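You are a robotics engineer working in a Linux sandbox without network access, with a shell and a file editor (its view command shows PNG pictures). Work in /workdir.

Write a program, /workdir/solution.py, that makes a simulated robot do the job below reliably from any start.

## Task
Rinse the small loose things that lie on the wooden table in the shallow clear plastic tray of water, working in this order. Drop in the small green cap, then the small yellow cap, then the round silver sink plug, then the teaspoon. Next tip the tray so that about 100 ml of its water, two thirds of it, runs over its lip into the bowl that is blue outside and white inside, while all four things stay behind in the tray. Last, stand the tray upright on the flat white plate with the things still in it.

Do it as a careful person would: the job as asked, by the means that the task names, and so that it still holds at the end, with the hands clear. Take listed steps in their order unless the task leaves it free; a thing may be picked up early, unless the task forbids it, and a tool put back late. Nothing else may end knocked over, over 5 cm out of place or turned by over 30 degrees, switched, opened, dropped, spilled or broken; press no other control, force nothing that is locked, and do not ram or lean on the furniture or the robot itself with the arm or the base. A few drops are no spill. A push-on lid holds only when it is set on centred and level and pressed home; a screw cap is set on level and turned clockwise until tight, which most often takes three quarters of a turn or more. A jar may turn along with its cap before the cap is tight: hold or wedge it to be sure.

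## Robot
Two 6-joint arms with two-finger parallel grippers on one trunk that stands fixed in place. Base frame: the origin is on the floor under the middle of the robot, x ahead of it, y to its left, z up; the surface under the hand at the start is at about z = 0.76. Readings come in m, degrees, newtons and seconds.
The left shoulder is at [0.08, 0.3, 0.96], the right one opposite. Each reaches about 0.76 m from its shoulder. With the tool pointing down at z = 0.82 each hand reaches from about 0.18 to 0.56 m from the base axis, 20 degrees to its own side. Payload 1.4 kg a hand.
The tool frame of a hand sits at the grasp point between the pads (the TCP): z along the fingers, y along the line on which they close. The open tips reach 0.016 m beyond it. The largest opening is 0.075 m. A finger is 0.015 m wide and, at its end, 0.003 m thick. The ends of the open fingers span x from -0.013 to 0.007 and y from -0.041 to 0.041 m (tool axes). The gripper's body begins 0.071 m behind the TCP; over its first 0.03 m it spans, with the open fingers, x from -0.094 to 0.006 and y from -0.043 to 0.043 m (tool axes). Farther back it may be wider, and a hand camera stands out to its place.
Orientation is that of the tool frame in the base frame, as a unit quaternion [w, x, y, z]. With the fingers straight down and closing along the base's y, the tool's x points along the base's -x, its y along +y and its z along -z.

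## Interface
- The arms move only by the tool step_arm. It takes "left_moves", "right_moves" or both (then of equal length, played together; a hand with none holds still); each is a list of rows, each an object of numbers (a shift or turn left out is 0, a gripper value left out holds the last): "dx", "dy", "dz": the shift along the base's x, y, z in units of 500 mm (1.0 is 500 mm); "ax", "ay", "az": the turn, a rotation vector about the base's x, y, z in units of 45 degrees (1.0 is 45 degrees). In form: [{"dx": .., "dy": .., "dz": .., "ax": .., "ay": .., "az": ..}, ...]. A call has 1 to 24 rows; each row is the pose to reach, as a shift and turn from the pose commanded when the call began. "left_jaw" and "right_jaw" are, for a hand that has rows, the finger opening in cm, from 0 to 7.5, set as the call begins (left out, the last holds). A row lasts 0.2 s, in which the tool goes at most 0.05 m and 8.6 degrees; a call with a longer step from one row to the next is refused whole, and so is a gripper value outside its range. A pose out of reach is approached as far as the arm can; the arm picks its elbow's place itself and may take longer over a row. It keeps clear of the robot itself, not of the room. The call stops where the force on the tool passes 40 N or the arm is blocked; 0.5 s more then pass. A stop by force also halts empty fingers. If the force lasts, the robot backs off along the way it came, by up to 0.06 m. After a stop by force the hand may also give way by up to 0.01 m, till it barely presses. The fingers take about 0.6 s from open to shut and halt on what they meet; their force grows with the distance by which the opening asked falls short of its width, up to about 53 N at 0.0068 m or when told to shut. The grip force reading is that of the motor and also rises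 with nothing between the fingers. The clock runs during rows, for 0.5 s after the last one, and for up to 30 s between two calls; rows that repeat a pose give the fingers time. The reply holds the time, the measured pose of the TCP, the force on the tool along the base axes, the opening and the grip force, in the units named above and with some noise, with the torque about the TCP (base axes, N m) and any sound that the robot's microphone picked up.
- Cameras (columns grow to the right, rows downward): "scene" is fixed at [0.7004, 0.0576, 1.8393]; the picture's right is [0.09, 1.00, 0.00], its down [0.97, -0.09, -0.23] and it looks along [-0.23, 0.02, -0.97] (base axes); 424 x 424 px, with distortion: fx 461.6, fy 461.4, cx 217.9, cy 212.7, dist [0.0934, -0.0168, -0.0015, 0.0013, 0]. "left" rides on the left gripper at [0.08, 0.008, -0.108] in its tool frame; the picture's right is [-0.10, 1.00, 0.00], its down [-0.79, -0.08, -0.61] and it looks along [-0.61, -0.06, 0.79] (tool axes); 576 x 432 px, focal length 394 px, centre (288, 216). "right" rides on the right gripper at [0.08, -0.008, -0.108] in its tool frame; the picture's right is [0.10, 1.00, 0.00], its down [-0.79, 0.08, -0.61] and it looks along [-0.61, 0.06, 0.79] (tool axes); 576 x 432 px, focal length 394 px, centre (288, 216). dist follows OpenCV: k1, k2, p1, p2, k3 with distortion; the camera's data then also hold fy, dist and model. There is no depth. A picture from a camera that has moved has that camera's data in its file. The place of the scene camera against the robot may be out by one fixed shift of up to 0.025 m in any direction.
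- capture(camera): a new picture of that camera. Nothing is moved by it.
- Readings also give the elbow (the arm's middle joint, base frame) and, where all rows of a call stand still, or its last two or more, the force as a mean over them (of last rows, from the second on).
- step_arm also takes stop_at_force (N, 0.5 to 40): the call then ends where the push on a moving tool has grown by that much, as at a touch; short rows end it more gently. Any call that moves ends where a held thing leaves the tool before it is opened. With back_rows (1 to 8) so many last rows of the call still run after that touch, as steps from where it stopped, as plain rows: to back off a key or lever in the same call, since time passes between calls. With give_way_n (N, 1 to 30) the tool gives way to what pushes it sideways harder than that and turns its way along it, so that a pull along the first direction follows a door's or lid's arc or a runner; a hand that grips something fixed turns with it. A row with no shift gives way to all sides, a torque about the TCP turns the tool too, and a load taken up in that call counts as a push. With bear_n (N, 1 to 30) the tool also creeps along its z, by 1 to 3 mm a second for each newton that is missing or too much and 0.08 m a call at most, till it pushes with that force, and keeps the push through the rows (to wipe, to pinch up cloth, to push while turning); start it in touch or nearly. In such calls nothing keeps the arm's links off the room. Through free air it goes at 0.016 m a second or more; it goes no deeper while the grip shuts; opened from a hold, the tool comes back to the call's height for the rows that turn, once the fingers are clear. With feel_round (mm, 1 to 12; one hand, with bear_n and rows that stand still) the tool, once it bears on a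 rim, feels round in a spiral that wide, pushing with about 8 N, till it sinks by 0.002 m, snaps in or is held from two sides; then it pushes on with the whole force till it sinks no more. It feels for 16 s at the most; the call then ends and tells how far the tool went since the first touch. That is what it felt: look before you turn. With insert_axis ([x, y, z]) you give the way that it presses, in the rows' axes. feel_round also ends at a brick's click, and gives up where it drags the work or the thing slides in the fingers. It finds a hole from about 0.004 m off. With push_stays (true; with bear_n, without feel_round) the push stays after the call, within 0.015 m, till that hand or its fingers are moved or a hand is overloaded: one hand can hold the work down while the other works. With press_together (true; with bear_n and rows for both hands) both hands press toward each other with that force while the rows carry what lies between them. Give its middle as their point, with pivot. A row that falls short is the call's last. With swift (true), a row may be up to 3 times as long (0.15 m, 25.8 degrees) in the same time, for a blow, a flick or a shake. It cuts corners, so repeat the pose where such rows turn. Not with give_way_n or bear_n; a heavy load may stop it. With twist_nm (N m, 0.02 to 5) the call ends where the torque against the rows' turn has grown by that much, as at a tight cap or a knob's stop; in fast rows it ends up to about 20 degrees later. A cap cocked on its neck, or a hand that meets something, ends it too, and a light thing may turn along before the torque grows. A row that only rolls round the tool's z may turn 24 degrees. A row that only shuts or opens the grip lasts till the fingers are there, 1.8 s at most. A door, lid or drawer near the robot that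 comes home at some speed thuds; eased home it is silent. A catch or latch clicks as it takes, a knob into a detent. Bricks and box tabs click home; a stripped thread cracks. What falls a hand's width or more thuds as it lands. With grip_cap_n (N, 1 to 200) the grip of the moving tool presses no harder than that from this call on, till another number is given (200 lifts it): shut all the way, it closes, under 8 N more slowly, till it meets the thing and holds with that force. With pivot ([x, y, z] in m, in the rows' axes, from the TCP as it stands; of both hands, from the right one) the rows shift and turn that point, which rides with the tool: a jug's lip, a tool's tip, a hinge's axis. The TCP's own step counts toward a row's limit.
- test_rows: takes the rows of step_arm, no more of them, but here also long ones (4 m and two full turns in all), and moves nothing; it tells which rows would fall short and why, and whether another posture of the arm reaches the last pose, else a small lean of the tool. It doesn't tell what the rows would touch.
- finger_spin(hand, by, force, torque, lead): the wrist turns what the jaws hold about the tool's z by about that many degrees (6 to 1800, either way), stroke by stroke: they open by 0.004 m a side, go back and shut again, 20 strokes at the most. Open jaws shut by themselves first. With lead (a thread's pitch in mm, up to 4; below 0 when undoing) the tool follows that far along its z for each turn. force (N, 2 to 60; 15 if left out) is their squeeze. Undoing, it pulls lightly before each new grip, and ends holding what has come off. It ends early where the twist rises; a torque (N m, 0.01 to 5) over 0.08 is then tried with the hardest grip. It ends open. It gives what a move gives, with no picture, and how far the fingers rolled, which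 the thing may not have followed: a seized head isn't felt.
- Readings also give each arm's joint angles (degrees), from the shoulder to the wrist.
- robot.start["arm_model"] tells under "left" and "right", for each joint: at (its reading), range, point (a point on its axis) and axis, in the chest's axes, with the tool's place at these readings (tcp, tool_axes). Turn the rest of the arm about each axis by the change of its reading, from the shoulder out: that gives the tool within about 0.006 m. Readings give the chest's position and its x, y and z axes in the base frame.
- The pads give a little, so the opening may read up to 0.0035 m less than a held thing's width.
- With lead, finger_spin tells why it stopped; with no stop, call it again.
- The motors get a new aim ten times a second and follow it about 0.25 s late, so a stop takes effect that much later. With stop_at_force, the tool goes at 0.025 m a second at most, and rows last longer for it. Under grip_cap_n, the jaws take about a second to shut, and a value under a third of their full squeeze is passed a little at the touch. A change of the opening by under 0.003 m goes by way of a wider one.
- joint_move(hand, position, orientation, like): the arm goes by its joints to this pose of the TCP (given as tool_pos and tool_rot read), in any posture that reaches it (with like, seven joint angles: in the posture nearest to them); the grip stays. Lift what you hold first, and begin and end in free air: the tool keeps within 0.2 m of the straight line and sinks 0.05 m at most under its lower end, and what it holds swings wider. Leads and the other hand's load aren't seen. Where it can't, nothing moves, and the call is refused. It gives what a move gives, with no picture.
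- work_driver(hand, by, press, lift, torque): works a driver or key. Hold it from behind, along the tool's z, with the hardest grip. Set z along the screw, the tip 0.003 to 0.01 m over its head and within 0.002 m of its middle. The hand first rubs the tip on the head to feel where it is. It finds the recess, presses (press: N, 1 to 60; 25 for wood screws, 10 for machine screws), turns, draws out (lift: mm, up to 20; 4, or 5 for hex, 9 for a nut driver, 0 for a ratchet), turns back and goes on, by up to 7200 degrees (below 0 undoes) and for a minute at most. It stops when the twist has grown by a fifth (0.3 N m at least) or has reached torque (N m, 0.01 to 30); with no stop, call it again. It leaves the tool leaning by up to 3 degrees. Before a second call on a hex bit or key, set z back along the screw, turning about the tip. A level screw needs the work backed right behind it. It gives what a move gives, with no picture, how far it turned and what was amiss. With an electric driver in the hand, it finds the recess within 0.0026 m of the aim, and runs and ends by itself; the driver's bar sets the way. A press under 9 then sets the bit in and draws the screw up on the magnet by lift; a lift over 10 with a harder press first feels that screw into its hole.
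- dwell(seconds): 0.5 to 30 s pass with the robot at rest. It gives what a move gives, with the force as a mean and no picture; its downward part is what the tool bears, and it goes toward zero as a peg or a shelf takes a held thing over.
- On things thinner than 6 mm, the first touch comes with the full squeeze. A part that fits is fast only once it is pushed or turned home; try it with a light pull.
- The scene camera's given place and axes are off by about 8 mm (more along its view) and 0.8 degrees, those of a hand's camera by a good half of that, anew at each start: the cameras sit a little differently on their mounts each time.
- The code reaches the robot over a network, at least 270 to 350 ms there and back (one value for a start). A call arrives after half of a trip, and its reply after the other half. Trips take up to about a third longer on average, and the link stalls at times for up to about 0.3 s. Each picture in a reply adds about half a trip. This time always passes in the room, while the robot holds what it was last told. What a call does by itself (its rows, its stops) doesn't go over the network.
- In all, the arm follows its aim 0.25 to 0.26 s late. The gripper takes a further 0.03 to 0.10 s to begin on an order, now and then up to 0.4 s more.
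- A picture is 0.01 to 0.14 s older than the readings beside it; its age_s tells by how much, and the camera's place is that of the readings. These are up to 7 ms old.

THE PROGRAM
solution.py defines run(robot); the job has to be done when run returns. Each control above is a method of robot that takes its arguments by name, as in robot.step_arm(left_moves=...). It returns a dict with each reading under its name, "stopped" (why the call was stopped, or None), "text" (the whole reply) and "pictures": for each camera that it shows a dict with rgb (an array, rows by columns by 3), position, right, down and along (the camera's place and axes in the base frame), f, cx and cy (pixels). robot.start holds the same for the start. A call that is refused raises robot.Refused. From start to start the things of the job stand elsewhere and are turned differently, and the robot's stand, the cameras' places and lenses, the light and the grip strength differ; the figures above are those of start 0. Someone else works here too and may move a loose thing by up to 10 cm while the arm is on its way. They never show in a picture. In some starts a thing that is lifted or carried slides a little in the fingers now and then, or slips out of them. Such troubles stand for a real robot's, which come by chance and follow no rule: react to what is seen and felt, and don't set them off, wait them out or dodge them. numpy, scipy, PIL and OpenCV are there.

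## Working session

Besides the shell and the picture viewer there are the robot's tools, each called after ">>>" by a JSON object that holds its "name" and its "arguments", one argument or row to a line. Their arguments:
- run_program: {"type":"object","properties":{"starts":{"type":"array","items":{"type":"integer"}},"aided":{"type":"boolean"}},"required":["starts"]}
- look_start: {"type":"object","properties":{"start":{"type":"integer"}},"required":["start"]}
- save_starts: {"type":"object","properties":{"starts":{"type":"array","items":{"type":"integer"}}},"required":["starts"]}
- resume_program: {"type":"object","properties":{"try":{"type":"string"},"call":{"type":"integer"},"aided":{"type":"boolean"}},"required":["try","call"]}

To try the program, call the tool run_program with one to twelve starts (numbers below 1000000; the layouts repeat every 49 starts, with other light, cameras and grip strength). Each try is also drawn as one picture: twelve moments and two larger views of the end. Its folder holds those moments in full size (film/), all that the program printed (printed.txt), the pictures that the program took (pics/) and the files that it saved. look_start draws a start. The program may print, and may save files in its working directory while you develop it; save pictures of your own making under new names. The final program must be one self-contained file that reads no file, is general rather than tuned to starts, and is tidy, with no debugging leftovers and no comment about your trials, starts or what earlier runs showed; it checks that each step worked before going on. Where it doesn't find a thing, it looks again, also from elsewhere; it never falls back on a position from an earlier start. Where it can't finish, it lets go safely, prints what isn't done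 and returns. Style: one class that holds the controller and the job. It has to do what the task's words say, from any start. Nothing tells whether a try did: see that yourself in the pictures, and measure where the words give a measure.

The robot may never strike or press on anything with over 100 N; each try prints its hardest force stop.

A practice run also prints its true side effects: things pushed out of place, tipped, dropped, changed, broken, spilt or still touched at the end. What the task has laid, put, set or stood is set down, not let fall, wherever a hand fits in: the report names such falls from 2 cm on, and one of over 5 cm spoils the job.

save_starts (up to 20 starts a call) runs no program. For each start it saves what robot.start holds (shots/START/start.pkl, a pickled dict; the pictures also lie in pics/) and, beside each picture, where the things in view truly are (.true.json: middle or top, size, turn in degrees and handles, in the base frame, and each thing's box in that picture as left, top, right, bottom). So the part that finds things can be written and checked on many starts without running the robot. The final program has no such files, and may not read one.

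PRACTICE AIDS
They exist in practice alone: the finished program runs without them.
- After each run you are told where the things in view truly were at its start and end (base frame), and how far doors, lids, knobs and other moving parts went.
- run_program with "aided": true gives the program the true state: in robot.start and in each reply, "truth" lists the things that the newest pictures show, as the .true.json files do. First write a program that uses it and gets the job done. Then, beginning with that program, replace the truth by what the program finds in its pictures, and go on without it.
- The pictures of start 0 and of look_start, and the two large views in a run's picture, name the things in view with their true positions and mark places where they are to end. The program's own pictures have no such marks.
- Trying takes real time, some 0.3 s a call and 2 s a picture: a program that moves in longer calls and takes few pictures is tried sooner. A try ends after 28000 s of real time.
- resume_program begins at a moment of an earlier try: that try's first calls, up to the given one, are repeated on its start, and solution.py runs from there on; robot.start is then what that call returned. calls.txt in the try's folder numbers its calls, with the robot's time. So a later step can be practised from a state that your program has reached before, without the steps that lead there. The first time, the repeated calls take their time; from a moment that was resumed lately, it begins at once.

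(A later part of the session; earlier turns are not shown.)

```bash
cd /workdir && ls && ls dev src && wc -l src/* && cat dev/build.sh && cat src/a_head.py src/b_see.py
```

```text
dev
pics
runs
shots
solution.py
src
start0
dev:
base.py
brief.py
build.sh
c2.py
cal.pkl
cal.py
cal2.py
calbase.py
camerr.py
dry.py
exp1.py
exp2.py
exp3.py
exp4.py
exp5.py
exp6.py
gripshape.py
kin.py
logwrap.py
m.png
mont.py
off.py
ortho.py
sag.py
shape.py
show.py
snap.py
t_dry.py
t_ev.py
t_fing.py
t_plan.py
t_plan2.py
t_search.py
t_smoke.py
t_still.py
t_track.py
t_vol.py
t_water.py
tips.py
truth.py
v1.py
v2.py
v3.py
v4.py

src:
a_head.py
b_see.py
c_plan.py
d_move.py
e_job.py
  193 src/a_head.py
  295 src/b_see.py
   99 src/c_plan.py
   87 src/d_move.py
  252 src/e_job.py
  926 total
#!/bin/bash
cd /workdir; cat src/[a-z]_*.py > solution.py
if [ -n "$1" ]; then sed "s/^EXTRA, DUMP = .*/EXTRA, DUMP = $1, $2/" dev/logwrap.py >> solution.py; fi
python3 -c "import solution" && wc -l solution.py
"""Rinse four small things in the tray, pour two thirds of its water into the bowl, stand it on the plate.

One Kalman filter holds the places of the things together with the errors of the arms and cameras,
and is fed with the outlines that the cameras see. Grasps and paths are chosen by trying many
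poses against a model of the arm. Poses are 4 x 4 matrices; units are metres and degrees.
"""
from itertools import product, repeat
from types import SimpleNamespace

import cv2
import numpy as np
from scipy.spatial.transform import Rotation


def frame(position=(0, 0, 0), rotation=(0, 0, 0)):
    """Poses from positions and rotation vectors."""
    position, rotation = np.broadcast_arrays(position, rotation)
    pose = np.tile(np.eye(4), position.shape[:-1] + (1, 1))
    matrices = Rotation.from_rotvec(np.radians(rotation.reshape(-1, 3))).as_matrix()
    pose[..., :3, :3] = matrices.reshape(position.shape + (3,))
    pose[..., :3, 3] = position
    return pose


def shift(x=0.0, y=0.0, z=0.0):
    return frame(position=np.stack(np.broadcast_arrays(x, y, z), -1))


def turn(x=0.0, y=0.0, z=0.0):
    return frame(rotation=np.stack(np.broadcast_arrays(x, y, z), -1))


def aim(heading, tilt, lean=0.0):
    """Fingers pointing down, then tilted toward the heading and leant to its side."""
    return turn(z=heading) @ turn(x=lean) @ turn(y=180 - tilt)


def rotation_of(pose):
    vectors = Rotation.from_matrix(pose[..., :3, :3].reshape(-1, 3, 3)).as_rotvec()
    return np.degrees(vectors).reshape(pose.shape[:-2] + (3,))


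def yaw_of(pose):
    return np.degrees(np.arctan2(pose[..., 1, 0], pose[..., 0, 0]))


def heading_of(pose):
    return np.degrees(np.arctan2(-pose[..., 0, 1], pose[..., 1, 1]))


def moved(pose, points):
    return points @ np.swapaxes(pose[..., :3, :3], -1, -2) + pose[..., None, :3, 3]


def grid(*axes):
    """Every combination of the values, as one array for each axis."""
    return np.array(list(product(*axes)), float).T


def rounded(half_x, half_y, radius, z):
    """Points round a level rectangle with round corners."""
    angle = np.radians(np.arange(2.5, 360, 5))
    c, s = np.cos(angle), np.sin(angle)
    return np.c_[(half_x - radius) * np.sign(c) + radius * c, (half_y - radius) * np.sign(s) + radius * s, 0 * c + z]


def ring(radius, z):
    return rounded(radius, radius, radius, z)


def sample(image, pixels):
    pixels = pixels.astype(np.float32)
    return cv2.remap(image, pixels[..., 0], pixels[..., 1], cv2.INTER_LINEAR)


inv, norm = np.linalg.inv, np.linalg.norm
Hitch = RuntimeError

TABLE = 0.76
GREEN, YELLOW, PLUG, SPOON = SMALL_THINGS = 'green cap', 'yellow cap', 'plug', 'teaspoon'
TRAY, BOWL, PLATE, FINGERS = 'tray', 'bowl', 'plate', 'fingers'
THINGS = YELLOW, GREEN, PLUG, BOWL, PLATE, TRAY, SPOON

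# Convex parts whose outlines show in a picture, measured from the middle of each thing's foot.
SHAPE = {
    GREEN: [np.r_[ring(0.0127, 0), ring(0.0127, 0.0085), ring(0.0117, 0.0105)]],
    YELLOW: [np.r_[ring(0.0154, 0), ring(0.0154, 0.0107), ring(0.0144, 0.0127)]],
    PLUG: [np.r_[ring(0.0336, 0.0035), ring(0.0336, 0.0045)]],
    SPOON: [np.r_[grid([-0.07], [-0.0045, 0.0045], [0.003]).T, grid([-0.055], [-0.005, 0.005], [0.001]).T,
                  grid([0.026], [-0.002, 0.002], [0.0105, 0.0125]).T],
            moved(shift(0.0485, 0, 0.009) @ turn(y=9), np.r_[ring(0.0145, 0), ring(0.008, -0.0065)] * [1.48, 1, 1])],
    TRAY: [np.r_[rounded(0.081, 0.045, 0.027, 0.06), rounded(0.072, 0.0315, 0.016, 0.0035)]],
    BOWL: [ring(0.0737, 0.0676)],
    PLATE: [ring(0.1, 0.019)],
}
HEIGHT = {GREEN: 0.011, YELLOW: 0.013, PLUG: 0.027, SPOON: 0.014, TRAY: 0.061, BOWL: 0.068, PLATE: 0.02}
WIDTH = {GREEN: 0.0265, YELLOW: 0.0306, PLUG: 0.02, SPOON: 0.005, TRAY: 0.006}
SQUEEZE = {GREEN: 20, YELLOW: 20, PLUG: 25, SPOON: 30, TRAY: 200}
# Mixes of red, green and blue in which a thing is brighter than the wood, or than glare on the wood.
METAL, DARKER = (-1.0, 0.5, 0.5), (0.0, 0.0, -0.6)
COLOUR = {
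    GREEN: [(-1.0, 1.0, 0.0)], YELLOW: [(-0.3, 1.0, -0.7)], PLUG: [METAL, DARKER], SPOON: [METAL, DARKER],
    TRAY: [(-0.7, 0.1, 0.9), DARKER], BOWL: [(0.0, 1.0, 0.0)], PLATE: [(-0.3, 0.5, 0.5), DARKER],
    FINGERS: [(-0.6, -0.4, 0.0)],
}

SIDE = {'left': 1, 'right': -1}
SHOULDER = {hand: shift(0.06, 0.3 * side, 0.96) for hand, side in SIDE.items()}
UPPER_ARM, FOREARM, FOREARM_BEND, WRIST = 0.264, 0.25224, 13.76, 0.074
JOINT_LOW, JOINT_HIGH = np.array([[-75, -25, 27, -84, -84, -114], [75, 110, 150, 84, 84, 114]])
# A hand's pose is that of its fingertips, which lie here in the tool frame.
TIPS = shift(0.002, 0, 0.012)
WRIST_TO_TIPS = shift(0.044, 0, 0.1662) @ TIPS
# Sections of a finger from its tip up: z, farthest x, nearest x, thickness.
FINGER = np.array([[0.004, -0.007, 0.003, 0.0025], [-0.012, -0.016, 0.005, 0.0055], [-0.032, -0.031, 0.005, 0.009],
                   [-0.052, -0.052, 0.005, 0.018], [-0.078, -0.092, 0.005, 0.027]])
OPEN = 0.075
REST = {hand: shift(0.27, 0.33 * side, 0.98) @ aim(0, 10) for hand, side in SIDE.items()}
# Degrees by which each joint gives under the full tray, for each metre of lever.
GIVE = np.array([0, 3, 2.6, 16, 19, 6])
CLEAR = TABLE + 0.09
HOVER = shift(z=0.035)
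POUR_ML, POUR_ANGLE, ML_PER_DEGREE = 100, 54, 3

# Usual size of the errors that the filter estimates.
SCENE_ERROR = [0.015, 0.015, 0.018, 0.6, 0.6, 0.6]
ARM_ERRORS = {
    'base': [0.009, 0.006, 0.006, 0.3, 0.7, 0.0], 'joints': [0.7, 0.7, 1.0, 3.0, 2.5, 3.0],
    'bend': [0.0, 0.6, 0.3, 0.3, 0.7, 0.5], 'play': [0.08, 0.1, 0.1, 0.2, 0.25, 0.35],
    'mount': [0.003, 0.003, 0.006, 0.5, 0.5, 0.6],
}
NEWLY_FOUND = [0.02, 0.02, 0, 0, 0, 6]
NUDGED = [0.003, 0.003, 0, 0, 0, 2]


def forward(hand, joints):
    """Pose of the fingertips at these joint angles."""
    q = np.moveaxis(joints, -1, 0)
    slopes = np.radians([q[1], q[1] + q[2] - FOREARM_BEND, q[1] + q[2] + q[3]])
    out, up = (np.tensordot([UPPER_ARM, FOREARM, WRIST], f(slopes), 1) for f in (np.sin, np.cos))
    wrist = SHOULDER[hand] @ turn(z=q[0]) @ shift(0.02 + out, 0, up) @ turn(y=q[1] + q[2] + q[3])
    return wrist @ turn(x=q[4]) @ turn(z=q[5]) @ WRIST_TO_TIPS


def inverse(hand, pose):
    """Joint angles for a pose of the fingertips; a pose too far away gives a straight elbow."""
    wrist = inv(SHOULDER[hand]) @ pose @ inv(WRIST_TO_TIPS)
    x, y, z = np.moveaxis(wrist[..., :3, 3], -1, 0)
    swing = np.arctan2(y, x)
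    m = turn(z=-np.degrees(swing)) @ wrist
    pitch = np.arctan2(m[..., 0, 2], m[..., 2, 2]) % (2 * np.pi)
    out, up = np.hypot(x, y) - 0.02 - WRIST * np.sin(pitch), z - WRIST * np.cos(pitch)
    elbow = np.arccos(np.clip((out ** 2 + up ** 2 - UPPER_ARM ** 2 - FOREARM ** 2) / (2 * UPPER_ARM * FOREARM), -1, 1))
    lift = np.arctan2(out, up) - np.arctan2(FOREARM * np.sin(elbow), UPPER_ARM + FOREARM * np.cos(elbow))
    elbow = elbow + np.radians(FOREARM_BEND)
    lean, roll = np.arcsin(np.clip(-m[..., 1, 2], -1, 1)), np.arctan2(m[..., 1, 0], m[..., 1, 1])
    return np.degrees(np.stack([swing, lift, elbow, pitch - lift - elbow, lean, roll], -1))


def finger(side, opening, sections):
    return np.array([[x, side * (opening / 2 + y), z] for z, far, near, thickness in sections
                     for x, y in ((far, 0), (far, thickness / 2), (near, thickness), (near, 0))])


def tipped(angle):
    """Pose of the tray when it is tipped so far with its lip over the foot of the bowl."""
    return shift(z=np.interp(angle, [0, 30, 45], [0.156, 0.125, 0.115])) @ turn(y=angle) @ shift(-0.081, 0, -0.06)


class Rinser:
    """Controller and job."""

    def __init__(self, robot):
        self.robot = robot
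        self.reading = robot.start
        self.command = {hand: self.read_pose(hand) for hand in SIDE}
        self.mount = {hand: inv(self.read_pose(hand)) @ self.given_camera(robot.start['pictures'][hand])
                      for hand in SIDE}
        self.place = {}
        self.holder = {}
        self.in_tray = {}
        self.taken_at = None
        self.bearing = False
        self.doubted = {}
        self.looks_before = {}
        self.poured = 0.0
        self.attempt = 0
        errors = {'scene': SCENE_ERROR, **{name: NEWLY_FOUND for name in THINGS},
                  **{(hand, part): size for hand in SIDE for part, size in ARM_ERRORS.items()}}
        self.slot = {key: np.arange(6 * i, 6 * i + 6) for i, key in enumerate(errors)}
        self.state = np.zeros(6 * len(errors))
        self.spread = np.diag(np.concatenate(list(errors.values())) ** 2)

    # ------------------------------------------------------------------ what is where

    def read_pose(self, hand):
        w, *xyz = self.reading[hand + '_tool_rot']
        rotation = np.degrees(Rotation.from_quat([*xyz, w]).as_rotvec())
        return frame(self.reading[hand + '_tool_pos'], rotation) @ TIPS

    def opening(self, hand):
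        return self.reading[hand + '_opening']

    def error(self, key, state):
        values = state[..., self.slot[key]]
        return frame(values[..., :3], values[..., 3:])

    def joint_error(self, hand, joints, state):
        fixed, play, bend = (state[..., self.slot[hand, part]] for part in ('joints', 'play', 'bend'))
        return fixed + play + bend * np.sin(np.radians(joints))

    def base_error(self, hand, state):
        return SHOULDER[hand] @ self.error((hand, 'base'), state) @ inv(SHOULDER[hand])

    def hand_pose(self, hand, state=None):
        """Where the fingertips truly are."""
        state = self.state if state is None else state
        joints = inverse(hand, self.read_pose(hand))
        return self.base_error(hand, state) @ forward(hand, joints + self.joint_error(hand, joints, state))

    def joints_for(self, hand, pose):
        """The joint readings at which the fingertips truly have this pose."""
        joints = inverse(hand, inv(self.base_error(hand, self.state)) @ pose)
        return joints - self.joint_error(hand, joints, self.state)

    def pose(self, name, state=None):
        state = self.state if state is None else state
        pose = self.place[name] @ self.error(name, state)
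        return self.hand_pose(self.holder[name], state) @ pose if name in self.holder else pose

    def in_hand(self, name):
        return self.place[name] @ self.error(name, self.state)

    def forget(self, key, size):
        slot = self.slot[key]
        self.state[slot] = self.spread[slot] = self.spread[:, slot] = 0
        self.doubt(key, size)

    def doubt(self, key, size):
        self.spread[self.slot[key], self.slot[key]] += np.square(size)

    def put(self, name, pose, size, hand=None):
        """Note that a thing is now at about this pose: in the room, or in the frame of the hand that holds it."""
        self.holder.pop(name, None)
        self.place[name] = pose
        if hand:
            self.holder[name] = hand
        self.forget(name, size)

    # ------------------------------------------------------------------ seeing

    @staticmethod
    def given_camera(picture):
        axes = Rotation.from_matrix(np.c_[picture['right'], picture['down'], picture['along']])
        return frame(picture['position'], np.degrees(axes.as_rotvec()))

    def camera_pose(self, view, state):
        if view.camera == 'scene':
            return view.given @ self.error('scene', state)
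        return self.hand_pose(view.camera, state) @ self.mount[view.camera] @ self.error((view.camera, 'mount'), state)

    def pixels(self, view, points, state=None):
        seen = moved(inv(self.camera_pose(view, self.state if state is None else state)), points)
        x, y = np.moveaxis(seen[..., :2] / np.maximum(seen[..., 2:], 0.01), -1, 0)
        k1, k2, p1, p2, k3 = view.distortion
        r2 = np.minimum(x * x + y * y, 1)
        gain = 1 + r2 * (k1 + r2 * (k2 + r2 * k3)) + 2 * (p1 * y + p2 * x)
        return np.stack([x * gain + p2 * r2, y * gain + p1 * r2], -1) * view.focal + view.centre

    def capture(self, camera):
        """A new picture, with a mask of what the arms leave free."""
        picture = self.robot.capture(camera=camera)['pictures'][camera]
        view = SimpleNamespace(
            camera=camera, given=self.given_camera(picture), distortion=picture.get('dist', np.zeros(5)),
            focal=np.array([picture['f'], picture.get('fy', picture['f'])]),
            centre=np.array([picture['cx'], picture['cy']]) - 0.5,
            rgb=cv2.GaussianBlur(np.asarray(picture['rgb'], np.float32), (0, 0), 0.7))
        view.free = np.pad(np.ones(np.subtract(view.rgb.shape[:2], 6), np.float32), 3)
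        eye = inv(self.camera_pose(view, self.state))
        covers = [moved(self.pose(name), part) for name in self.holder for part in SHAPE[name]]
        for hand in SIDE:
            tips = self.hand_pose(hand)
            if hand == camera:
                self.forget((hand, 'play'), ARM_ERRORS['play'])
                parts = [finger(side, self.opening(hand), FINGER[i:i + 2]) for side in (1, -1) for i in range(4)]
                covers += [moved(tips, part) for part in parts + [grid([-0.096, 0.005], [-0.06, 0.06], [-0.082]).T]]
                continue
            centres, radii = self.arm_balls(hand, tips, self.opening(hand))
            for pixel, depth, radius in zip(self.pixels(view, centres), moved(eye, centres)[:, 2], radii):
                if depth > 0.08:
                    size = int((radius + 0.008) * view.focal[0] / depth)
                    cv2.circle(view.free, (int(pixel[0]), int(pixel[1])), size, 0, -1)
        for cover in covers:
            hull = cv2.convexHull(self.pixels(view, cover).astype(np.int32))
            cv2.fillConvexPoly(view.free, hull, 0)
            cv2.polylines(view.free, [hull], True, 0, 8)
        return view

    @staticmethod
    def outline(parts, project, count=80):
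        """Points of a thing that lie on its outline in a projection, and the outline's outward normals."""
        points, normals = [], []
        for part in parts:
            pixels = project(part)
            corners = cv2.convexHull(pixels.astype(np.float32), returnPoints=False)[:, 0]
            corners = np.r_[corners, corners[0]]
            sides = np.diff(pixels[corners], axis=0)
            run = np.r_[0, np.cumsum(norm(sides, axis=1))]
            at = np.arange(0.5, run[-1], np.clip(6, run[-1] / (4 * count), max(1.5, run[-1] / count)))
            points.append(np.stack([np.interp(at, run, values) for values in part[corners].T], -1))
            along = sides[np.searchsorted(run, at) - 1]
            normals.append(along[:, ::-1] * [1, -1] / norm(along, axis=1)[:, None])
        return np.concatenate(points), np.concatenate(normals)

    def expect(self, view, name, state):
        """A thing's outline in pixels, its normals, and how each pixel moves with the state."""
        states = state + 1e-4 * np.eye(len(state) + 1, len(state), -1)
        if name == FINGERS:
            poses = self.hand_pose(view.camera, states)
            parts = [finger(side, self.opening(view.camera), FINGER[:2]) for side in (1, -1)]
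        else:
            poses, parts = self.pose(name, states), SHAPE[name]
        points, normals = self.outline(parts, lambda part: self.pixels(view, moved(poses[0], part), state))
        if name == FINGERS:
            true_edge = points[:, 2] > FINGER[1, 0] + 1e-4
            points, normals = points[true_edge], normals[true_edge]
        pixels = self.pixels(view, moved(poses, points), states)
        return pixels[0], normals, np.moveaxis(pixels[1:] - pixels[0], 0, -1) / 1e-4

    def track(self, view, name):
        """Match a thing's outline near where it is expected, and learn from it.

        Gives the share of the visible outline that matched: 0 if it isn't there, None if it is out of sight.
        """
        def edge(at, step):
            change = sample(view.rgb, at - step) - sample(view.rgb, at + step)
            return (change @ np.float32(COLOUR[name]).T).max(-1)

        free, grain = np.ones_like(view.free), 1.0
        if name != FINGERS:
            distance = norm((self.camera_pose(view, self.state) - self.pose(name))[:3, 3])
            free, grain = view.free, max(1.0, 0.0008 * view.focal[0] / distance)
        pixels, normals, slopes = self.expect(view, name, self.state)
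        whole = min(len(pixels), 120)
        sizes, axes = np.linalg.eigh(self.spread)
        root = axes * np.sqrt(np.maximum(sizes, 0))
        modes = root @ np.linalg.svd(slopes.reshape(-1, len(root)) @ root, full_matrices=False)[2][:6].T
        doubt = norm(slopes @ modes) / np.sqrt(len(pixels)) / grain
        least = np.interp(doubt, [6, 15], [0.25, 0.55])
        if sample(free, pixels[None]).sum() < (least + 0.1) * whole:
            return None

        # Try many states within the uncertainty, closing in on the one whose outline fits best.
        draws, best = np.random.default_rng(0).standard_normal((3000, 6)), np.zeros(6)
        for scale, count in ((1.5, 3000), (0.5, 800), (0.17, 400), (0.06, 200)):
            trials = best + scale * draws[:count]
            at = pixels + np.moveaxis(slopes @ modes @ trials.T, -1, 0)
            strength = np.clip(edge(at, grain * normals * np.clip(0.15 * scale * doubt, 1.5, 4)) / 25, -0.5, 1)
            shown = sample(free, at)
            scores = (strength * shown).sum(1) / np.maximum(shown.sum(1), 1.6 * least * whole)
            best = trials[(scores - 0.005 * (trials ** 2).sum(1)).argmax()]

        # Then pull each point to the edge next to it, in ever narrower bands.
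        state = self.state + modes @ best
        for band in (4, 3, 2, 2):
            pixels, normals, slopes = self.expect(view, name, state)
            steps = np.arange(-band, band + 0.1, 0.125)
            across = pixels[:, None] + grain * normals[:, None] * steps[:, None]
            strength = edge(across, grain ** 0.5 * normals[:, None])
            gaps = steps[strength.argmax(1)]
            shown = sample(free, across).min(1) > 0.99
            found = shown & (strength.max(1) > 8) & (abs(gaps) < band)
            if found.sum() < max((least + 0.2) * shown.sum(), least * whole):
                return 0.0
            gaps, normals = gaps[found], normals[found]
            rows = np.einsum('ni,nij->nj', normals, slopes[found]) / grain
            noise = np.diag(0.5 + band / 4 + 8 * (gaps / band) ** 2) + 0.12 + 0.08 * normals @ normals.T
            weights = inv(rows @ self.spread @ rows.T + noise * (4 if name in (SPOON, TRAY) else 1))
            pull = rows.T @ weights @ (gaps + rows @ (state - self.state))
            state = self.state + self.spread @ pull
        if pull @ self.spread @ pull > 25:
            return 0.0
        spread = self.spread - self.spread @ rows.T @ weights @ rows @ self.spread
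        self.state, self.spread = state, (spread + spread.T) / 2
        return found.sum() / shown.sum()

    def observe(self, view, names):
        """Track things in one view, dropping a match that spoils the others. Gives each one's result."""
        before, tries = (self.state, self.spread), []
        for left_out in (None, *names):
            if left_out and not tries[0][0][left_out]:
                continue
            self.state, self.spread = before
            matches = {name: None if name == left_out else self.track(view, name) for name in names}
            matches = {name: match or self.track(view, name) for name, match in matches.items()}
            tries.append((matches, self.state, self.spread))
            if 0 not in matches.values():
                break
        matches, self.state, self.spread = max(tries, key=lambda attempt: sum(filter(None, attempt[0].values())))
        return matches

    @staticmethod
    def evidence(name, plan, directions):
        """Maps of a top view: edges facing each direction, what looks like the thing, and bare table."""
        red, green, blue = np.moveaxis(plan, -1, 0)
        wood = cv2.erode(np.uint8((red > 1.5 * green) & (green > blue) & (red > 60)), np.ones((7, 7)))
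        table, wood_red = np.zeros_like(wood), 255
        if wood.any():
            cv2.fillConvexPoly(table, cv2.convexHull(cv2.findNonZero(wood)), 1)
            wood_red = np.median(red[wood > 0])
        stands_out = norm(plan - cv2.medianBlur(np.uint8(plan), 17), axis=-1)
        warm = blue > 2 * green - red - 12
        bare = table * (((red > 1.35 * green) | (red > wood_red)) & warm)
        if name == GREEN:
            like = (green > 1.1 * red) & (green > 1.05 * blue) & (green > 0.35 * wood_red)
        elif name == YELLOW:
            like = (blue < 0.7 * green) & (green > 0.6 * red) & (red > 0.9 * wood_red)
        elif name == SPOON:
            like, bare = (stands_out > 12) & (red < 1.8 * green), bare * (stands_out < 0.2 * red)
        else:
            like = (plan.min(2) > 0.5 * plan.max(2)) & (green > 0.3 * wood_red) & (warm | (name != TRAY))

        edges = np.zeros((len(directions),) + red.shape, np.float32)
        for mix in COLOUR[name]:
            bright = plan @ np.float32(mix)
            slope, broad = (np.stack(np.gradient(image)) for image in (bright, cv2.GaussianBlur(bright, (0, 0), 3)))
            heading = slope / (norm(slope, axis=0) + 1e-3)
            crisp = np.clip(((slope - broad) * heading).sum(0) / 2.5 - 0.3, 0, 1)
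            edges = np.maximum(edges, crisp * (8 * np.tensordot(-directions, heading, 1) - 7))
        slack = np.ones((2, 2) if name in SMALL_THINGS else (3, 3))
        return [cv2.blur(cv2.dilate(layer, slack), (2, 2), anchor=(0, 0)) for layer in edges], like * cv2.dilate(table, np.ones((21, 21))), bare

    def search(self, view, name):
        """Best match for a thing anywhere within the arms' reach: a score of up to one, and its pose."""
        step, corner, border = 0.002, np.array([0.16, -0.64]), 60
        everything = np.concatenate(SHAPE[name])
        cells = np.moveaxis(np.mgrid[:425, :670], 0, -1) * step + corner
        pixels = self.pixels(view, np.insert(cells, 2, TABLE + everything[abs(everything[:, 1]).argmax(), 2], -1))
        directions = np.float32(turn(z=np.arange(0, 360, 15))[:, :2, 0])
        free = sample(view.free, pixels)
        edges, like, bare = (free * layer for layer in self.evidence(name, sample(view.rgb, pixels), directions))
        cells = cells[border:-border, border:-border]
        distance = np.minimum(*(norm(cells - base[:2, 3], axis=-1) for base in SHOULDER.values()))
        allowed = np.float32(np.clip(((0.95 if name == PLATE else 0.84) - distance) / 0.16, 0, 1))
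        for other in set(self.place) - {name, SPOON, *self.holder}:
            local = (cells - self.pose(other)[:2, 3]) @ self.pose(other)[:2, :2]
            allowed *= norm(local / SHAPE[other][0][:, :2].max(0), axis=-1) > 1.1

        def mean_at(layers, spots):
            (rows, columns), spots = allowed.shape, np.round(spots / step).astype(int) + border
            return sum(layer[i:i + rows, j:j + columns] for layer, (i, j) in zip(layers, spots)) / len(spots)

        points, normals = self.outline(SHAPE[name], lambda part: part[:, :2] / step, 40)
        best = 0.0, None
        for yaw in {TRAY: range(0, 180, 4), SPOON: range(0, 360, 3)}.get(name, [0]):
            flat = turn(z=yaw)[:2, :2].T
            spots, out = points[:, :2] @ flat, normals @ flat
            on_edge, outside = [], []
            for quarter in turn(z=yaw + np.arange(45, 360, 90))[:, :2, 0]:
                part = out @ quarter > 0.7
                on_edge.append(mean_at([edges[k] for k in (out[part] @ directions.T).argmax(1)], spots[part]))
                outside.append(mean_at(repeat(bare), (spots + out * 0.014)[part][::2]))
            on_edge, outside = (0.7 * np.mean(maps, 0) + 0.3 * np.min(maps, 0) for maps in (on_edge, outside))
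            inside = mean_at(repeat(like), (spots - out * (0.003 if name == SPOON else 0.009))[::3])
            outside += 0.15 if name in SMALL_THINGS else 0.45
            scores = allowed * on_edge * np.minimum(inside + 0.15, 1) * np.minimum(outside, 1)
            cell = np.unravel_index(scores.argmax(), scores.shape)
            if scores[cell] > best[0]:
                best = scores[cell], shift(*cells[cell], TABLE) @ turn(z=yaw)
        return best

    @staticmethod
    def arm_balls(hand, pose, opening):
        """Balls that together fill the hand, its camera and the forearm: centres and radii."""
        balls = []
        for z in (0.003, -0.003, -0.01, -0.018, -0.027, -0.038, -0.052, -0.07):
            far, near, thickness = (np.interp(-z, -FINGER[:, 0], column) for column in FINGER.T[1:])
            r = thickness / 2
            balls += [(x, side * (opening / 2 + r), z, r) for x in np.linspace(far + r, near - r, 3) for side in (1, -1)]
        balls += [(x, y, -0.095, 0.018) for x in (-0.08, -0.046, -0.012) for y in (-0.04, -0.013, 0.013, 0.04)]
        balls += [(-0.046, 0, z, 0.038) for z in (-0.135, -0.16, -0.19)]
        balls += [(x, 0, -0.134, 0.01) for x in (0.01, 0.03, 0.05, 0.07)] + [(0.087, 0.008 * SIDE[hand], -0.134, 0.02)]
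        balls = np.array(balls)
        q = np.moveaxis(inverse(hand, pose), -1, 0)
        elbow = SHOULDER[hand] @ turn(z=q[0]) @ shift(0.02) @ turn(y=q[1]) @ shift(z=UPPER_ARM) @ turn(y=q[2])
        forearm = moved(elbow, grid([-0.06], [0], np.linspace(0.03, 0.245, 6)).T)
        return np.concatenate([moved(pose, balls[:, :3]), forearm], -2), np.r_[balls[:, 3], [0.04] * 6]
```

```bash
cd /workdir && cat src/c_plan.py src/d_move.py src/e_job.py
```

```text
    # ------------------------------------------------------------------ choosing poses

    def distance_from(self, name, points):
        """Distance of points from a standing thing; of the tray, from its walls."""
        half = np.concatenate(SHAPE[name])[:, :2].max(0)
        corner = 0.027 if name == TRAY else half.min()
        local = moved(inv(self.pose(name)), points)
        beyond, over = abs(local[..., :2]) - half + corner, local[..., 2] - HEIGHT[name]
        aside = norm(np.maximum(beyond, 0), axis=-1) + np.minimum(beyond.max(-1), 0) - corner
        if name == TRAY:
            aside = abs(aside + 0.003 - 0.1 * np.minimum(over, 0)) - 0.003
        return np.hypot(np.maximum(aside, 0), np.maximum(over, 0))

    def strain(self, hand, poses, opening, handled=None):
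        """Cost of hand poses: it grows toward a joint's end or an obstacle, and is infinite beyond."""
        joints = self.joints_for(hand, poses)
        margins = np.minimum(joints - JOINT_LOW, JOINT_HIGH - joints)
        within = margins.min(-1) > 0
        costs = np.where(within, np.exp(-abs(margins) / 8).sum(-1), np.inf)
        if within.any():
            centres, radii = self.arm_balls(hand, poses[within], opening)
            gaps = [self.distance_from(name, centres) for name in self.place if name != handled]
            gaps = (np.array([np.where(radii > 0.008, centres[..., 2] - TABLE, 1), *gaps]) - 1.2 * radii).min(-1)
            costs[within] += np.where(gaps > 0, 2 * np.exp(-abs(gaps) / 0.006), np.inf).sum(0)
        return costs

    @staticmethod
    def grips(name):
        """Ways to hold a thing, as poses of the hand in the thing's frame, and their costs."""
        if name == TRAY:
            heading, tilt = grid([-90, 90], [0, 15, 28, 36, 44])
            over_rim = shift(-0.078, 0, 0.06) @ turn(y=-11) @ turn(z=heading)
            return over_rim @ shift((tilt - 15) * 0.0004, 0, -0.022) @ aim(0, tilt), ((tilt - 20) / 35) ** 2
        if name == SPOON:
            heading, tilt, lean = grid([0, 180], [0, 15, 28, 38], [-24, -12, 0, 12, 24])
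            poses = shift(0.003, 0, 0.006 + abs(lean) * 0.00008) @ aim(heading, tilt, lean)
            return poses, ((tilt - 15) / 60) ** 2 + (lean / 25) ** 2
        tilt = np.array([0, 10, 20, 28, 35, 41, 46, 49])
        return shift(z=0.018 if name == PLUG else 0.006) @ aim(0, tilt), ((tilt - 15) / 50) ** 2

    def pick_poses(self, name):
        """The poses that a thing can be taken to have: it looks the same, or the fingers turn it so."""
        yaw = np.array({TRAY: [0, 180], SPOON: range(-30, 31, 10)}.get(name, range(0, 360, 10)))
        return (self.pose(name) @ turn(z=yaw))[:, None], (yaw / 25) ** 2 * (name == SPOON)

    def drop_poses(self, name):
        """Poses in the tray from which to let a small thing go."""
        if name == SPOON:
            yaw, side, pitch, roll = grid([0, 180], [-0.017, 0.017], [-10, 0, 10, 20], [-36, -18, 0, 18, 36])
            poses = turn(z=yaw) @ shift(0, side, 0.045 + abs(pitch) * 0.0006) @ turn(y=pitch) @ turn(x=roll)
            toward_plug = self.in_tray.get(PLUG, 0) * np.cos(np.radians(yaw))
            costs = ((pitch - 6) / 25) ** 2 + (roll / 45) ** 2 + np.maximum(toward_plug, 0) / 0.02
        else:
            along, yaw, pitch = grid(np.arange(-3, 4) * 0.015, range(0, 360, 10), [-20, -10, 0, 10])
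            poses = shift(along, 0, 0.043 if name == PLUG else 0.038) @ turn(z=yaw) @ turn(y=pitch)
            costs = (pitch / 30) ** 2 + ((along / 0.03) ** 4 if name == PLUG else 0.5 - abs(along) / 0.09)
            costs = costs + sum(abs(along - other) < 0.025 for other in self.in_tray.values())
        return (self.pose(TRAY) @ poses)[:, None], costs

    def pour_poses(self):
        """Ways round the bowl to tip the tray over it."""
        over_bowl = frame(self.pose(BOWL)[:3, 3]) @ turn(z=np.arange(0, 360, 10))
        return over_bowl[:, None] @ tipped(np.array([0, 30, POUR_ANGLE + 3])), np.zeros(len(over_bowl))

    def plate_poses(self):
        """Poses in which the tray's held end stands on the plate; a raised far end lets the arm reach farther."""
        short, yaw, raised = grid([0, 0.01, 0.02], range(0, 360, 10), [0, 5, 10, 15])
        poses = frame(self.pose(PLATE)[:3, 3]) @ shift(-short, 0, 0.012) @ turn(z=yaw)
        poses = poses @ shift(-0.07) @ turn(y=-raised) @ shift(0.07)
        return poses[:, None], (short / 0.015) ** 2 + (raised / 10) ** 2

    def leg_costs(self, hand, name, grips, leg):
        """Cost of each grip with each way to do one leg of a thing's journey."""
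        poses, costs = leg
        return self.strain(hand, poses @ grips[:, None, None], WIDTH[name] + 0.012, name).max(-1) + costs

    def best_grip(self, name, later_legs):
        """The hand and grip that suit a thing's whole journey best, and the hand's pose to take it."""
        grips, grip_costs = self.grips(name)
        first_leg, choices = self.pick_poses(name), []
        for hand in SIDE:
            first, *later = (self.leg_costs(hand, name, grips, leg) for leg in (first_leg, *later_legs))
            across = SIDE[hand] * (self.pose(name)[1, 3] - later_legs[0][0][..., 1, 3].mean()) < 0
            costs = first + (grip_costs + sum(leg.min(1) for leg in later))[:, None] + 0.6 * (across and name != TRAY)
            costs += np.random.default_rng(self.attempt).random(costs.shape[1]) * 0.4 * max(self.attempt - 1, 0)
            grip, way = np.unravel_index(costs.argmin(), costs.shape)
            choices.append((costs.min(), hand, grips[grip], first_leg[0][way, 0] @ grips[grip]))
        cost, *choice = min(choices, key=lambda choice: choice[0])
        if np.isinf(cost):
            raise Hitch(f'no hand reaches the {name} and the place where it has to go')
        return choice

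    def best_way(self, name, leg):
        """The pose in which the held thing best begins a leg of its journey."""
        costs = self.leg_costs(self.holder[name], name, inv(self.in_hand(name))[None], leg)[0]
        if np.isinf(costs.min()):
            raise Hitch(f'the place for the {name} is out of reach')
        return leg[0][costs.argmin(), 0]

    # ------------------------------------------------------------------ moving

    def send(self, hand, poses, jaw=None, **options):
        """One call of the arm: command these poses of the fingertips, row by row. Gives what stopped it, if anything."""
        start, tools = self.command[hand] @ inv(TIPS), poses @ inv(TIPS)
        rows = np.c_[(tools - start)[:, :3, 3] / 0.5, rotation_of(tools @ inv(start)) / 45]
        options[hand + '_moves'] = [dict(zip(('dx', 'dy', 'dz', 'ax', 'ay', 'az'), row)) for row in rows.tolist()]
        if jaw is not None:
            options[hand + '_jaw'] = 100 * min(jaw, OPEN)
        self.reading = self.robot.step_arm(**options)
        trouble = self.reading['stopped'] or next((key for key in self.reading if 'out of reach' in key), None)
        self.command[hand] = self.read_pose(hand) if trouble else poses[-1]
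        return trouble

    def set_jaw(self, hand, jaw, rows=3, **options):
        self.send(hand, np.array([self.command[hand]] * rows), jaw, **options)

    def follow(self, hand, poses, speed=1.0, exact=False, jaw=None):
        """Move the fingertips through these poses. An exact move keeps the command's lead over the soft arm."""
        joints = self.joints_for(hand, np.reshape(poses, (-1, 4, 4)))
        joints = np.r_[[inverse(hand, self.read_pose(hand))], joints]
        if self.bearing and self.holder.get(TRAY) == hand:
            heights = (forward(hand, joints[:, None] + np.eye(7, 6, -1)) @ self.in_hand(TRAY))[..., 2, 3]
            joints += (1 - self.poured / 280) * GIVE * np.degrees(heights[:, 1:] - heights[:, :1])
        lead = inverse(hand, self.command[hand]) - joints[0]
        joints += lead * np.linspace(1, exact, len(joints))[:, None]
        joints += np.maximum(JOINT_LOW[2] - 3 - joints[:, 2:3], 0) * [0, -0.5, 1, -0.5, 0, 0]

        def along(at):
            return forward(hand, np.stack([np.interp(at, range(len(joints)), angles) for angles in joints.T], -1))

        fine = np.linspace(0, len(joints) - 1, 8 * len(joints) - 7)
        tools = along(fine) @ inv(TIPS)
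        steps = inv(tools[:-1]) @ tools[1:]
        rows = np.maximum(norm(steps[:, :3, 3], axis=1) / 0.03, norm(rotation_of(steps), axis=1) / 5.2) / speed
        run = np.r_[0, np.cumsum(rows + 1e-6)]
        calls = int(np.ceil(run[-1] / 23))
        eased = (1 - np.cos(np.linspace(0, np.pi, int(np.ceil(run[-1] / calls)) + 1)[1:])) / 2
        for call in range(calls):
            at = np.interp((call + np.r_[eased, 1]) / calls * run[-1], run, fine)
            trouble = self.send(hand, along(at), jaw)
            if trouble:
                raise Hitch(trouble)

    def raised(self, hand, poses):
        """These poses, lifted till the hand and its load clear what stands on the table."""
        centres, radii = self.arm_balls(hand, poses, self.opening(hand))
        lowest = (centres[..., 2] - radii).min(-1)
        for name in self.holder:
            corners = moved(poses @ self.in_hand(name), np.concatenate(SHAPE[name]))
            lowest = np.minimum(lowest, corners[..., 2].min(-1))
        return shift(z=np.maximum(CLEAR - lowest, 0)) @ poses

    def pace(self):
        return 0.55 if TRAY in self.holder else 0.8 if self.holder else 1.0

    def rise(self, hand):
        now = self.hand_pose(hand)
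        top = self.raised(hand, now)
        if top[2, 3] > now[2, 3] + 0.01:
            self.follow(hand, np.linspace(now, top, 5)[1:], 0.6 * self.pace(), exact=True)

    def travel(self, hand, goal, jaw=None):
        """Rise, then go to a safe height over the goal; the hand turns about the vertical, so a load stays level."""
        self.rise(hand)
        start, end = self.raised(hand, np.array([self.hand_pose(hand), goal])) @ inv(WRIST_TO_TIPS)
        swing = heading_of(end) - heading_of(start)
        share = np.linspace(0, 1, 13)[1:]
        poses = turn(z=share * swing) @ frame(rotation=np.outer(share, rotation_of(turn(z=-swing) @ end @ inv(start)))) @ start
        poses[:, :3, 3] = start[:3, 3] + np.outer(share, (end - start)[:3, 3])
        self.follow(hand, self.raised(hand, poses @ WRIST_TO_TIPS), self.pace(), jaw=jaw)

    def settle(self, hand, goal, tries=3):
        """Ease the fingertips into a pose close by, making up for the joints' friction. Gives the distance left."""
        for _ in range(tries):
            self.follow(hand, goal, 0.3, exact=True)
            left = norm((self.hand_pose(hand) - goal)[:3, 3])
            if left < 0.002:
                break
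        return left

    def rest(self):
        """Take both hands out of the scene camera's way."""
        for hand in SIDE:
            if norm((self.hand_pose(hand) - REST[hand])[:3, 3]) > 0.05:
                self.travel(hand, REST[hand], OPEN)

    # ------------------------------------------------------------------ finding and checking

    def look(self, camera, wanted=()):
        """Take a picture, follow up the known things in it, and search it for wanted ones that are in doubt."""
        view = self.capture(camera)
        names = [name for name in THINGS if name in self.place and name not in self.holder]
        if camera != 'scene' and self.opening(camera) > 0.07:
            names.insert(0, FINGERS)
        view.matches = self.observe(view, names)
        for name in (YELLOW, GREEN, PLATE, BOWL, TRAY, PLUG, SPOON):
            in_doubt = (view.matches.get(name) or 0) < 0.7 if camera == 'scene' else name not in self.place
            if name in wanted and in_doubt:
                score, pose = self.search(view, name)
                before = self.place.pop(name, pose)
                if score > 0.4:
                    reversed_tray = name == TRAY and pose[:3, 0] @ before[:3, 0] < 0
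                    self.put(name, pose @ turn(z=180 * reversed_tray), NEWLY_FOUND)
                    view.matches[name] = self.track(view, name)
        return view

    def survey(self, hand, wanted=()):
        """Look over a hand's side of the table from several sides; this also shows how the arm is off."""
        tilt, lean = grid(range(0, 50, 5), range(-30, 31, 5))
        for swing, distance, roll in ((25, 0.52, 0), (12, 0.5, 55), (30, 0.6, 10), (33, 0.52, -55)):
            spot = SHOULDER[hand] @ turn(z=-SIDE[hand] * swing) @ shift(distance, 0, -0.2)
            poses = spot @ aim(-SIDE[hand] * roll, tilt, lean) @ shift(0.034, 0, -0.19)
            costs = self.strain(hand, poses, OPEN) + (tilt ** 2 + lean ** 2) / 40 ** 2
            self.travel(hand, poses[costs.argmin()], OPEN)
            self.look(hand, wanted)
        self.rest()

    def find(self, *names):
        """Make sure where these things are: from above, and if need be with each hand. Gives the view from above."""
        self.rest()
        for name in self.place:
            self.doubt(name, NUDGED)
        view = self.look('scene', {*names, *self.place})
        for hand in ('right', 'left'):
            if set(names) - set(self.place):
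                self.survey(hand, names)
        for name in names:
            if name not in self.place:
                raise Hitch(f'the {name} is nowhere to be seen')
        return view

    def still_there(self, name, hand):
        """A last look at a thing. One that was doubted just before, yet found in the same place, is trusted."""
        pose, doubted_at = self.pose(name), self.doubted.pop(name, np.inf)
        self.doubt(name, NUDGED)
        for camera in (hand, 'scene') if name in SMALL_THINGS else ('scene', hand):
            match = self.look(camera).matches[name]
            if match is not None:
                break
        if (match or 0) > (0.6 if name in SMALL_THINGS else 0.7) or norm((pose - doubted_at)[:2, 3]) < 0.006:
            return True
        self.doubted[name] = pose
        return False

    def change_in(self, view, name, awaited):
        """Share of a thing's middle that looks different from when the awaited thing was first looked for there."""
        points = grid(np.arange(-0.068, 0.069, 0.002), np.arange(-0.03, 0.031, 0.002), [0.02]).T
        now = sample(view.rgb, self.pixels(view, moved(self.pose(name), points))[None])
        return (norm(now - self.looks_before.setdefault(awaited, now), axis=-1) > 15).mean()

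    def lies_in_tray(self, name):
        view = self.find(TRAY)
        return self.change_in(view, TRAY, name) > 0.03 and name not in self.place and self.search(view, name)[0] < 0.62

    def water_in_bowl(self, view):
        """Millilitres in the bowl, judged by the width of the water's surface; 0 if no water shows."""
        radii = np.arange(0.03, 0.064, 0.0002)[:, None, None]
        rings = (ring(1, 0) * (radii + beyond) + (0.7 * radii - 0.012) * [0, 0, 1] for beyond in (-0.002, 0.002))
        inside, outside = (self.pixels(view, moved(self.pose(BOWL), points)) for points in rings)
        free = sample(view.free, inside) * sample(view.free, outside)
        darker = 1 - sample(view.rgb, inside)[..., 0] / (sample(view.rgb, outside)[..., 0] + 1)
        edges = (np.clip(darker, -0.1, 0.25) * free).sum(1) / np.maximum(free.sum(1), 36)
        return 107 * (radii.flat[edges.argmax()] / 0.0535) ** 3.4 if edges.max() > 0.07 else 0.0

    # ------------------------------------------------------------------ handling things

    def pick_up(self, name, *later_legs):
        hand, grip, goal = self.best_grip(name, later_legs)
        on_thing = inv(self.pose(name)) @ goal
        self.travel(hand, goal, WIDTH[name] + 0.025)
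        self.follow(hand, HOVER @ goal, 0.5, exact=True)
        if not self.still_there(name, hand):
            raise Hitch(f'the {name} is not where it was')
        goal = self.pose(name) @ on_thing
        if self.settle(hand, goal) > 0.008:
            raise Hitch(f'the fingers did not get round the {name}')
        if name == TRAY:
            self.set_jaw(hand, 0.012)
        self.set_jaw(hand, 0, 5, grip_cap_n=SQUEEZE[name])
        if abs(self.opening(hand) - WIDTH[name]) > 0.004:
            raise Hitch(f'the fingers missed the {name}')
        self.taken_at = self.hand_pose(hand)
        x, _, z = (inv(self.taken_at) @ goal)[:3, 3]
        self.put(name, shift(x, 0, z) @ inv(grip), NUDGED, hand)
        if name == TRAY:
            self.bearing = True
            self.follow(hand, shift(z=0.015) @ self.taken_at, 0.2)
        self.rise(hand)
        self.check_hold(name)

    def check_hold(self, name):
        if self.opening(self.holder[name]) < 0.001:
            raise Hitch(f'the {name} slipped out of the fingers')

    def bring(self, name, target, ways):
        """Carry the held thing to just over the best of its poses at the target. Gives that pose."""
        hand = self.holder[name]
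        for _ in range(3):
            pose = self.best_way(name, ways())
            on_target, goal = inv(self.pose(target)) @ pose, pose @ inv(self.in_hand(name))
            self.travel(hand, goal)
            if target != BOWL:
                self.follow(hand, HOVER @ goal, 0.4, exact=True)
            self.check_hold(name)
            if self.still_there(target, hand):
                return self.pose(target) @ on_target
            self.travel(hand, self.taken_at)
            self.look('scene', [target])
            if target not in self.place:
                break
        raise Hitch(f'the {target} is not where it was')

    def release(self, name, by):
        hand = self.holder.pop(name)
        del self.place[name]
        self.set_jaw(hand, self.opening(hand) + by, 4)
        self.rise(hand)

    def set_down(self, name, pose):
        """Lower the held thing till it stands, hand its weight over, and open the fingers little by little."""
        hand = self.holder[name]
        goal = pose @ inv(self.in_hand(name))
        self.settle(hand, shift(z=0.004) @ goal, 1)
        self.bearing = False
        self.follow(hand, shift(z=-0.003) @ goal, 0.2)
        for wider in (0.004, 0.008, 0.012):
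            self.set_jaw(hand, WIDTH[name] + wider)
        self.release(name, 0.012)

    def let_go(self):
        """Put back what is still held, and clear the hands."""
        for name, hand in list(self.holder.items()):
            self.set_jaw(hand, 0, 5)
            if self.opening(hand) > 0.001:
                self.travel(hand, self.taken_at)
                self.follow(hand, HOVER @ self.taken_at, 0.4, exact=True)
                self.set_down(name, self.taken_at @ self.in_hand(name))
            else:
                self.release(name, 0.025)
        for hand in SIDE:
            if self.reading[hand + '_grasp_force'] > 5:
                self.set_jaw(hand, self.opening(hand) + 0.02)
        self.rest()

    # ------------------------------------------------------------------ the job

    def get_bearings(self):
        self.find(*THINGS)
        for hand in SIDE:
            self.survey(hand)

    def rinse(self, name):
        if self.lies_in_tray(name):
            return
        if name not in self.place:
            self.find(name)
        self.pick_up(name, self.drop_poses(name))
        hand, pose = self.holder[name], self.bring(name, TRAY, lambda: self.drop_poses(name))
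        self.settle(hand, shift(z=0.022) @ pose @ inv(self.in_hand(name)), 2)
        self.settle(hand, pose @ inv(self.in_hand(name)), 1)
        self.release(name, 0.008)
        if not self.lies_in_tray(name):
            raise Hitch(f'the {name} did not land in the tray')
        self.in_tray[name] = (inv(self.pose(TRAY)) @ pose)[0, 3]

    def tip_over_bowl(self, angle):
        hand, over_bowl = self.holder[TRAY], self.bring(TRAY, BOWL, self.pour_poses) @ inv(tipped(0))

        def tip(end, speed):
            start = np.degrees(np.arcsin(-self.pose(TRAY)[2, 0]))
            poses = over_bowl @ tipped(np.linspace(start, end, 7)[1:]) @ inv(self.in_hand(TRAY))
            self.follow(hand, poses, speed, exact=end > start > 20)

        try:
            tip(30, 0.4)
            tip((30 + angle) / 2, 0.15)
            tip(angle, 0.15)
            self.reading = self.robot.dwell(seconds=2)
        finally:
            tip(0, 0.5)

    def pour(self):
        self.find(TRAY, BOWL, PLATE)
        self.pick_up(TRAY, self.pour_poses(), self.plate_poses())
        angle = POUR_ANGLE
        for _ in range(2):
            self.tip_over_bowl(angle)
            self.check_hold(TRAY)
            self.travel(self.holder[TRAY], self.taken_at)
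            self.poured = self.water_in_bowl(self.look('scene'))
            if not 0 < self.poured < 0.87 * POUR_ML:
                break
            angle += min((POUR_ML - self.poured) / ML_PER_DEGREE, 8)

    def stand_on_plate(self):
        if TRAY not in self.holder:
            self.find(TRAY, PLATE)
            self.pick_up(TRAY, self.plate_poses())
        self.change_in(self.look('scene'), PLATE, TRAY)
        self.set_down(TRAY, self.bring(TRAY, PLATE, self.plate_poses))

    def check_result(self):
        view = self.find(BOWL, PLATE)
        self.poured = self.water_in_bowl(view)
        if self.change_in(view, PLATE, TRAY) < 0.4:
            raise Hitch('the tray does not show on the plate')
        if abs(self.poured - POUR_ML) > 0.25 * POUR_ML:
            raise Hitch(f'the bowl shows about {self.poured:.0f} ml')

    def persist(self, step, *things):
        """Do a step, starting it afresh after a hitch. Gives the last hitch if it never worked."""
        hitch = None
        for self.attempt in range(6):
            try:
                if hitch:
                    self.let_go()
                return step(*things)
            except (Hitch, self.robot.Refused) as error:
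                hitch = error
        return hitch

    def run(self):
        steps = [('find the things', self.get_bearings),
                 *((f'drop the {name} into the tray', self.rinse, name) for name in SMALL_THINGS),
                 ('pour into the bowl', self.pour), ('stand the tray on the plate', self.stand_on_plate),
                 ('confirm the result', self.check_result)]
        for number, (_, *step) in enumerate(steps):
            hitch = self.persist(*step)
            if hitch:
                self.persist(self.let_go)
                print(f'Stopped: {hitch}. Not done: ' + '; '.join(step[0] for step in steps[number:]) + '.')
                return
        print(f'Done: the tray stands on the plate, and the bowl shows about {self.poured:.0f} ml.')


def run(robot):
    Rinser(robot).run()
```

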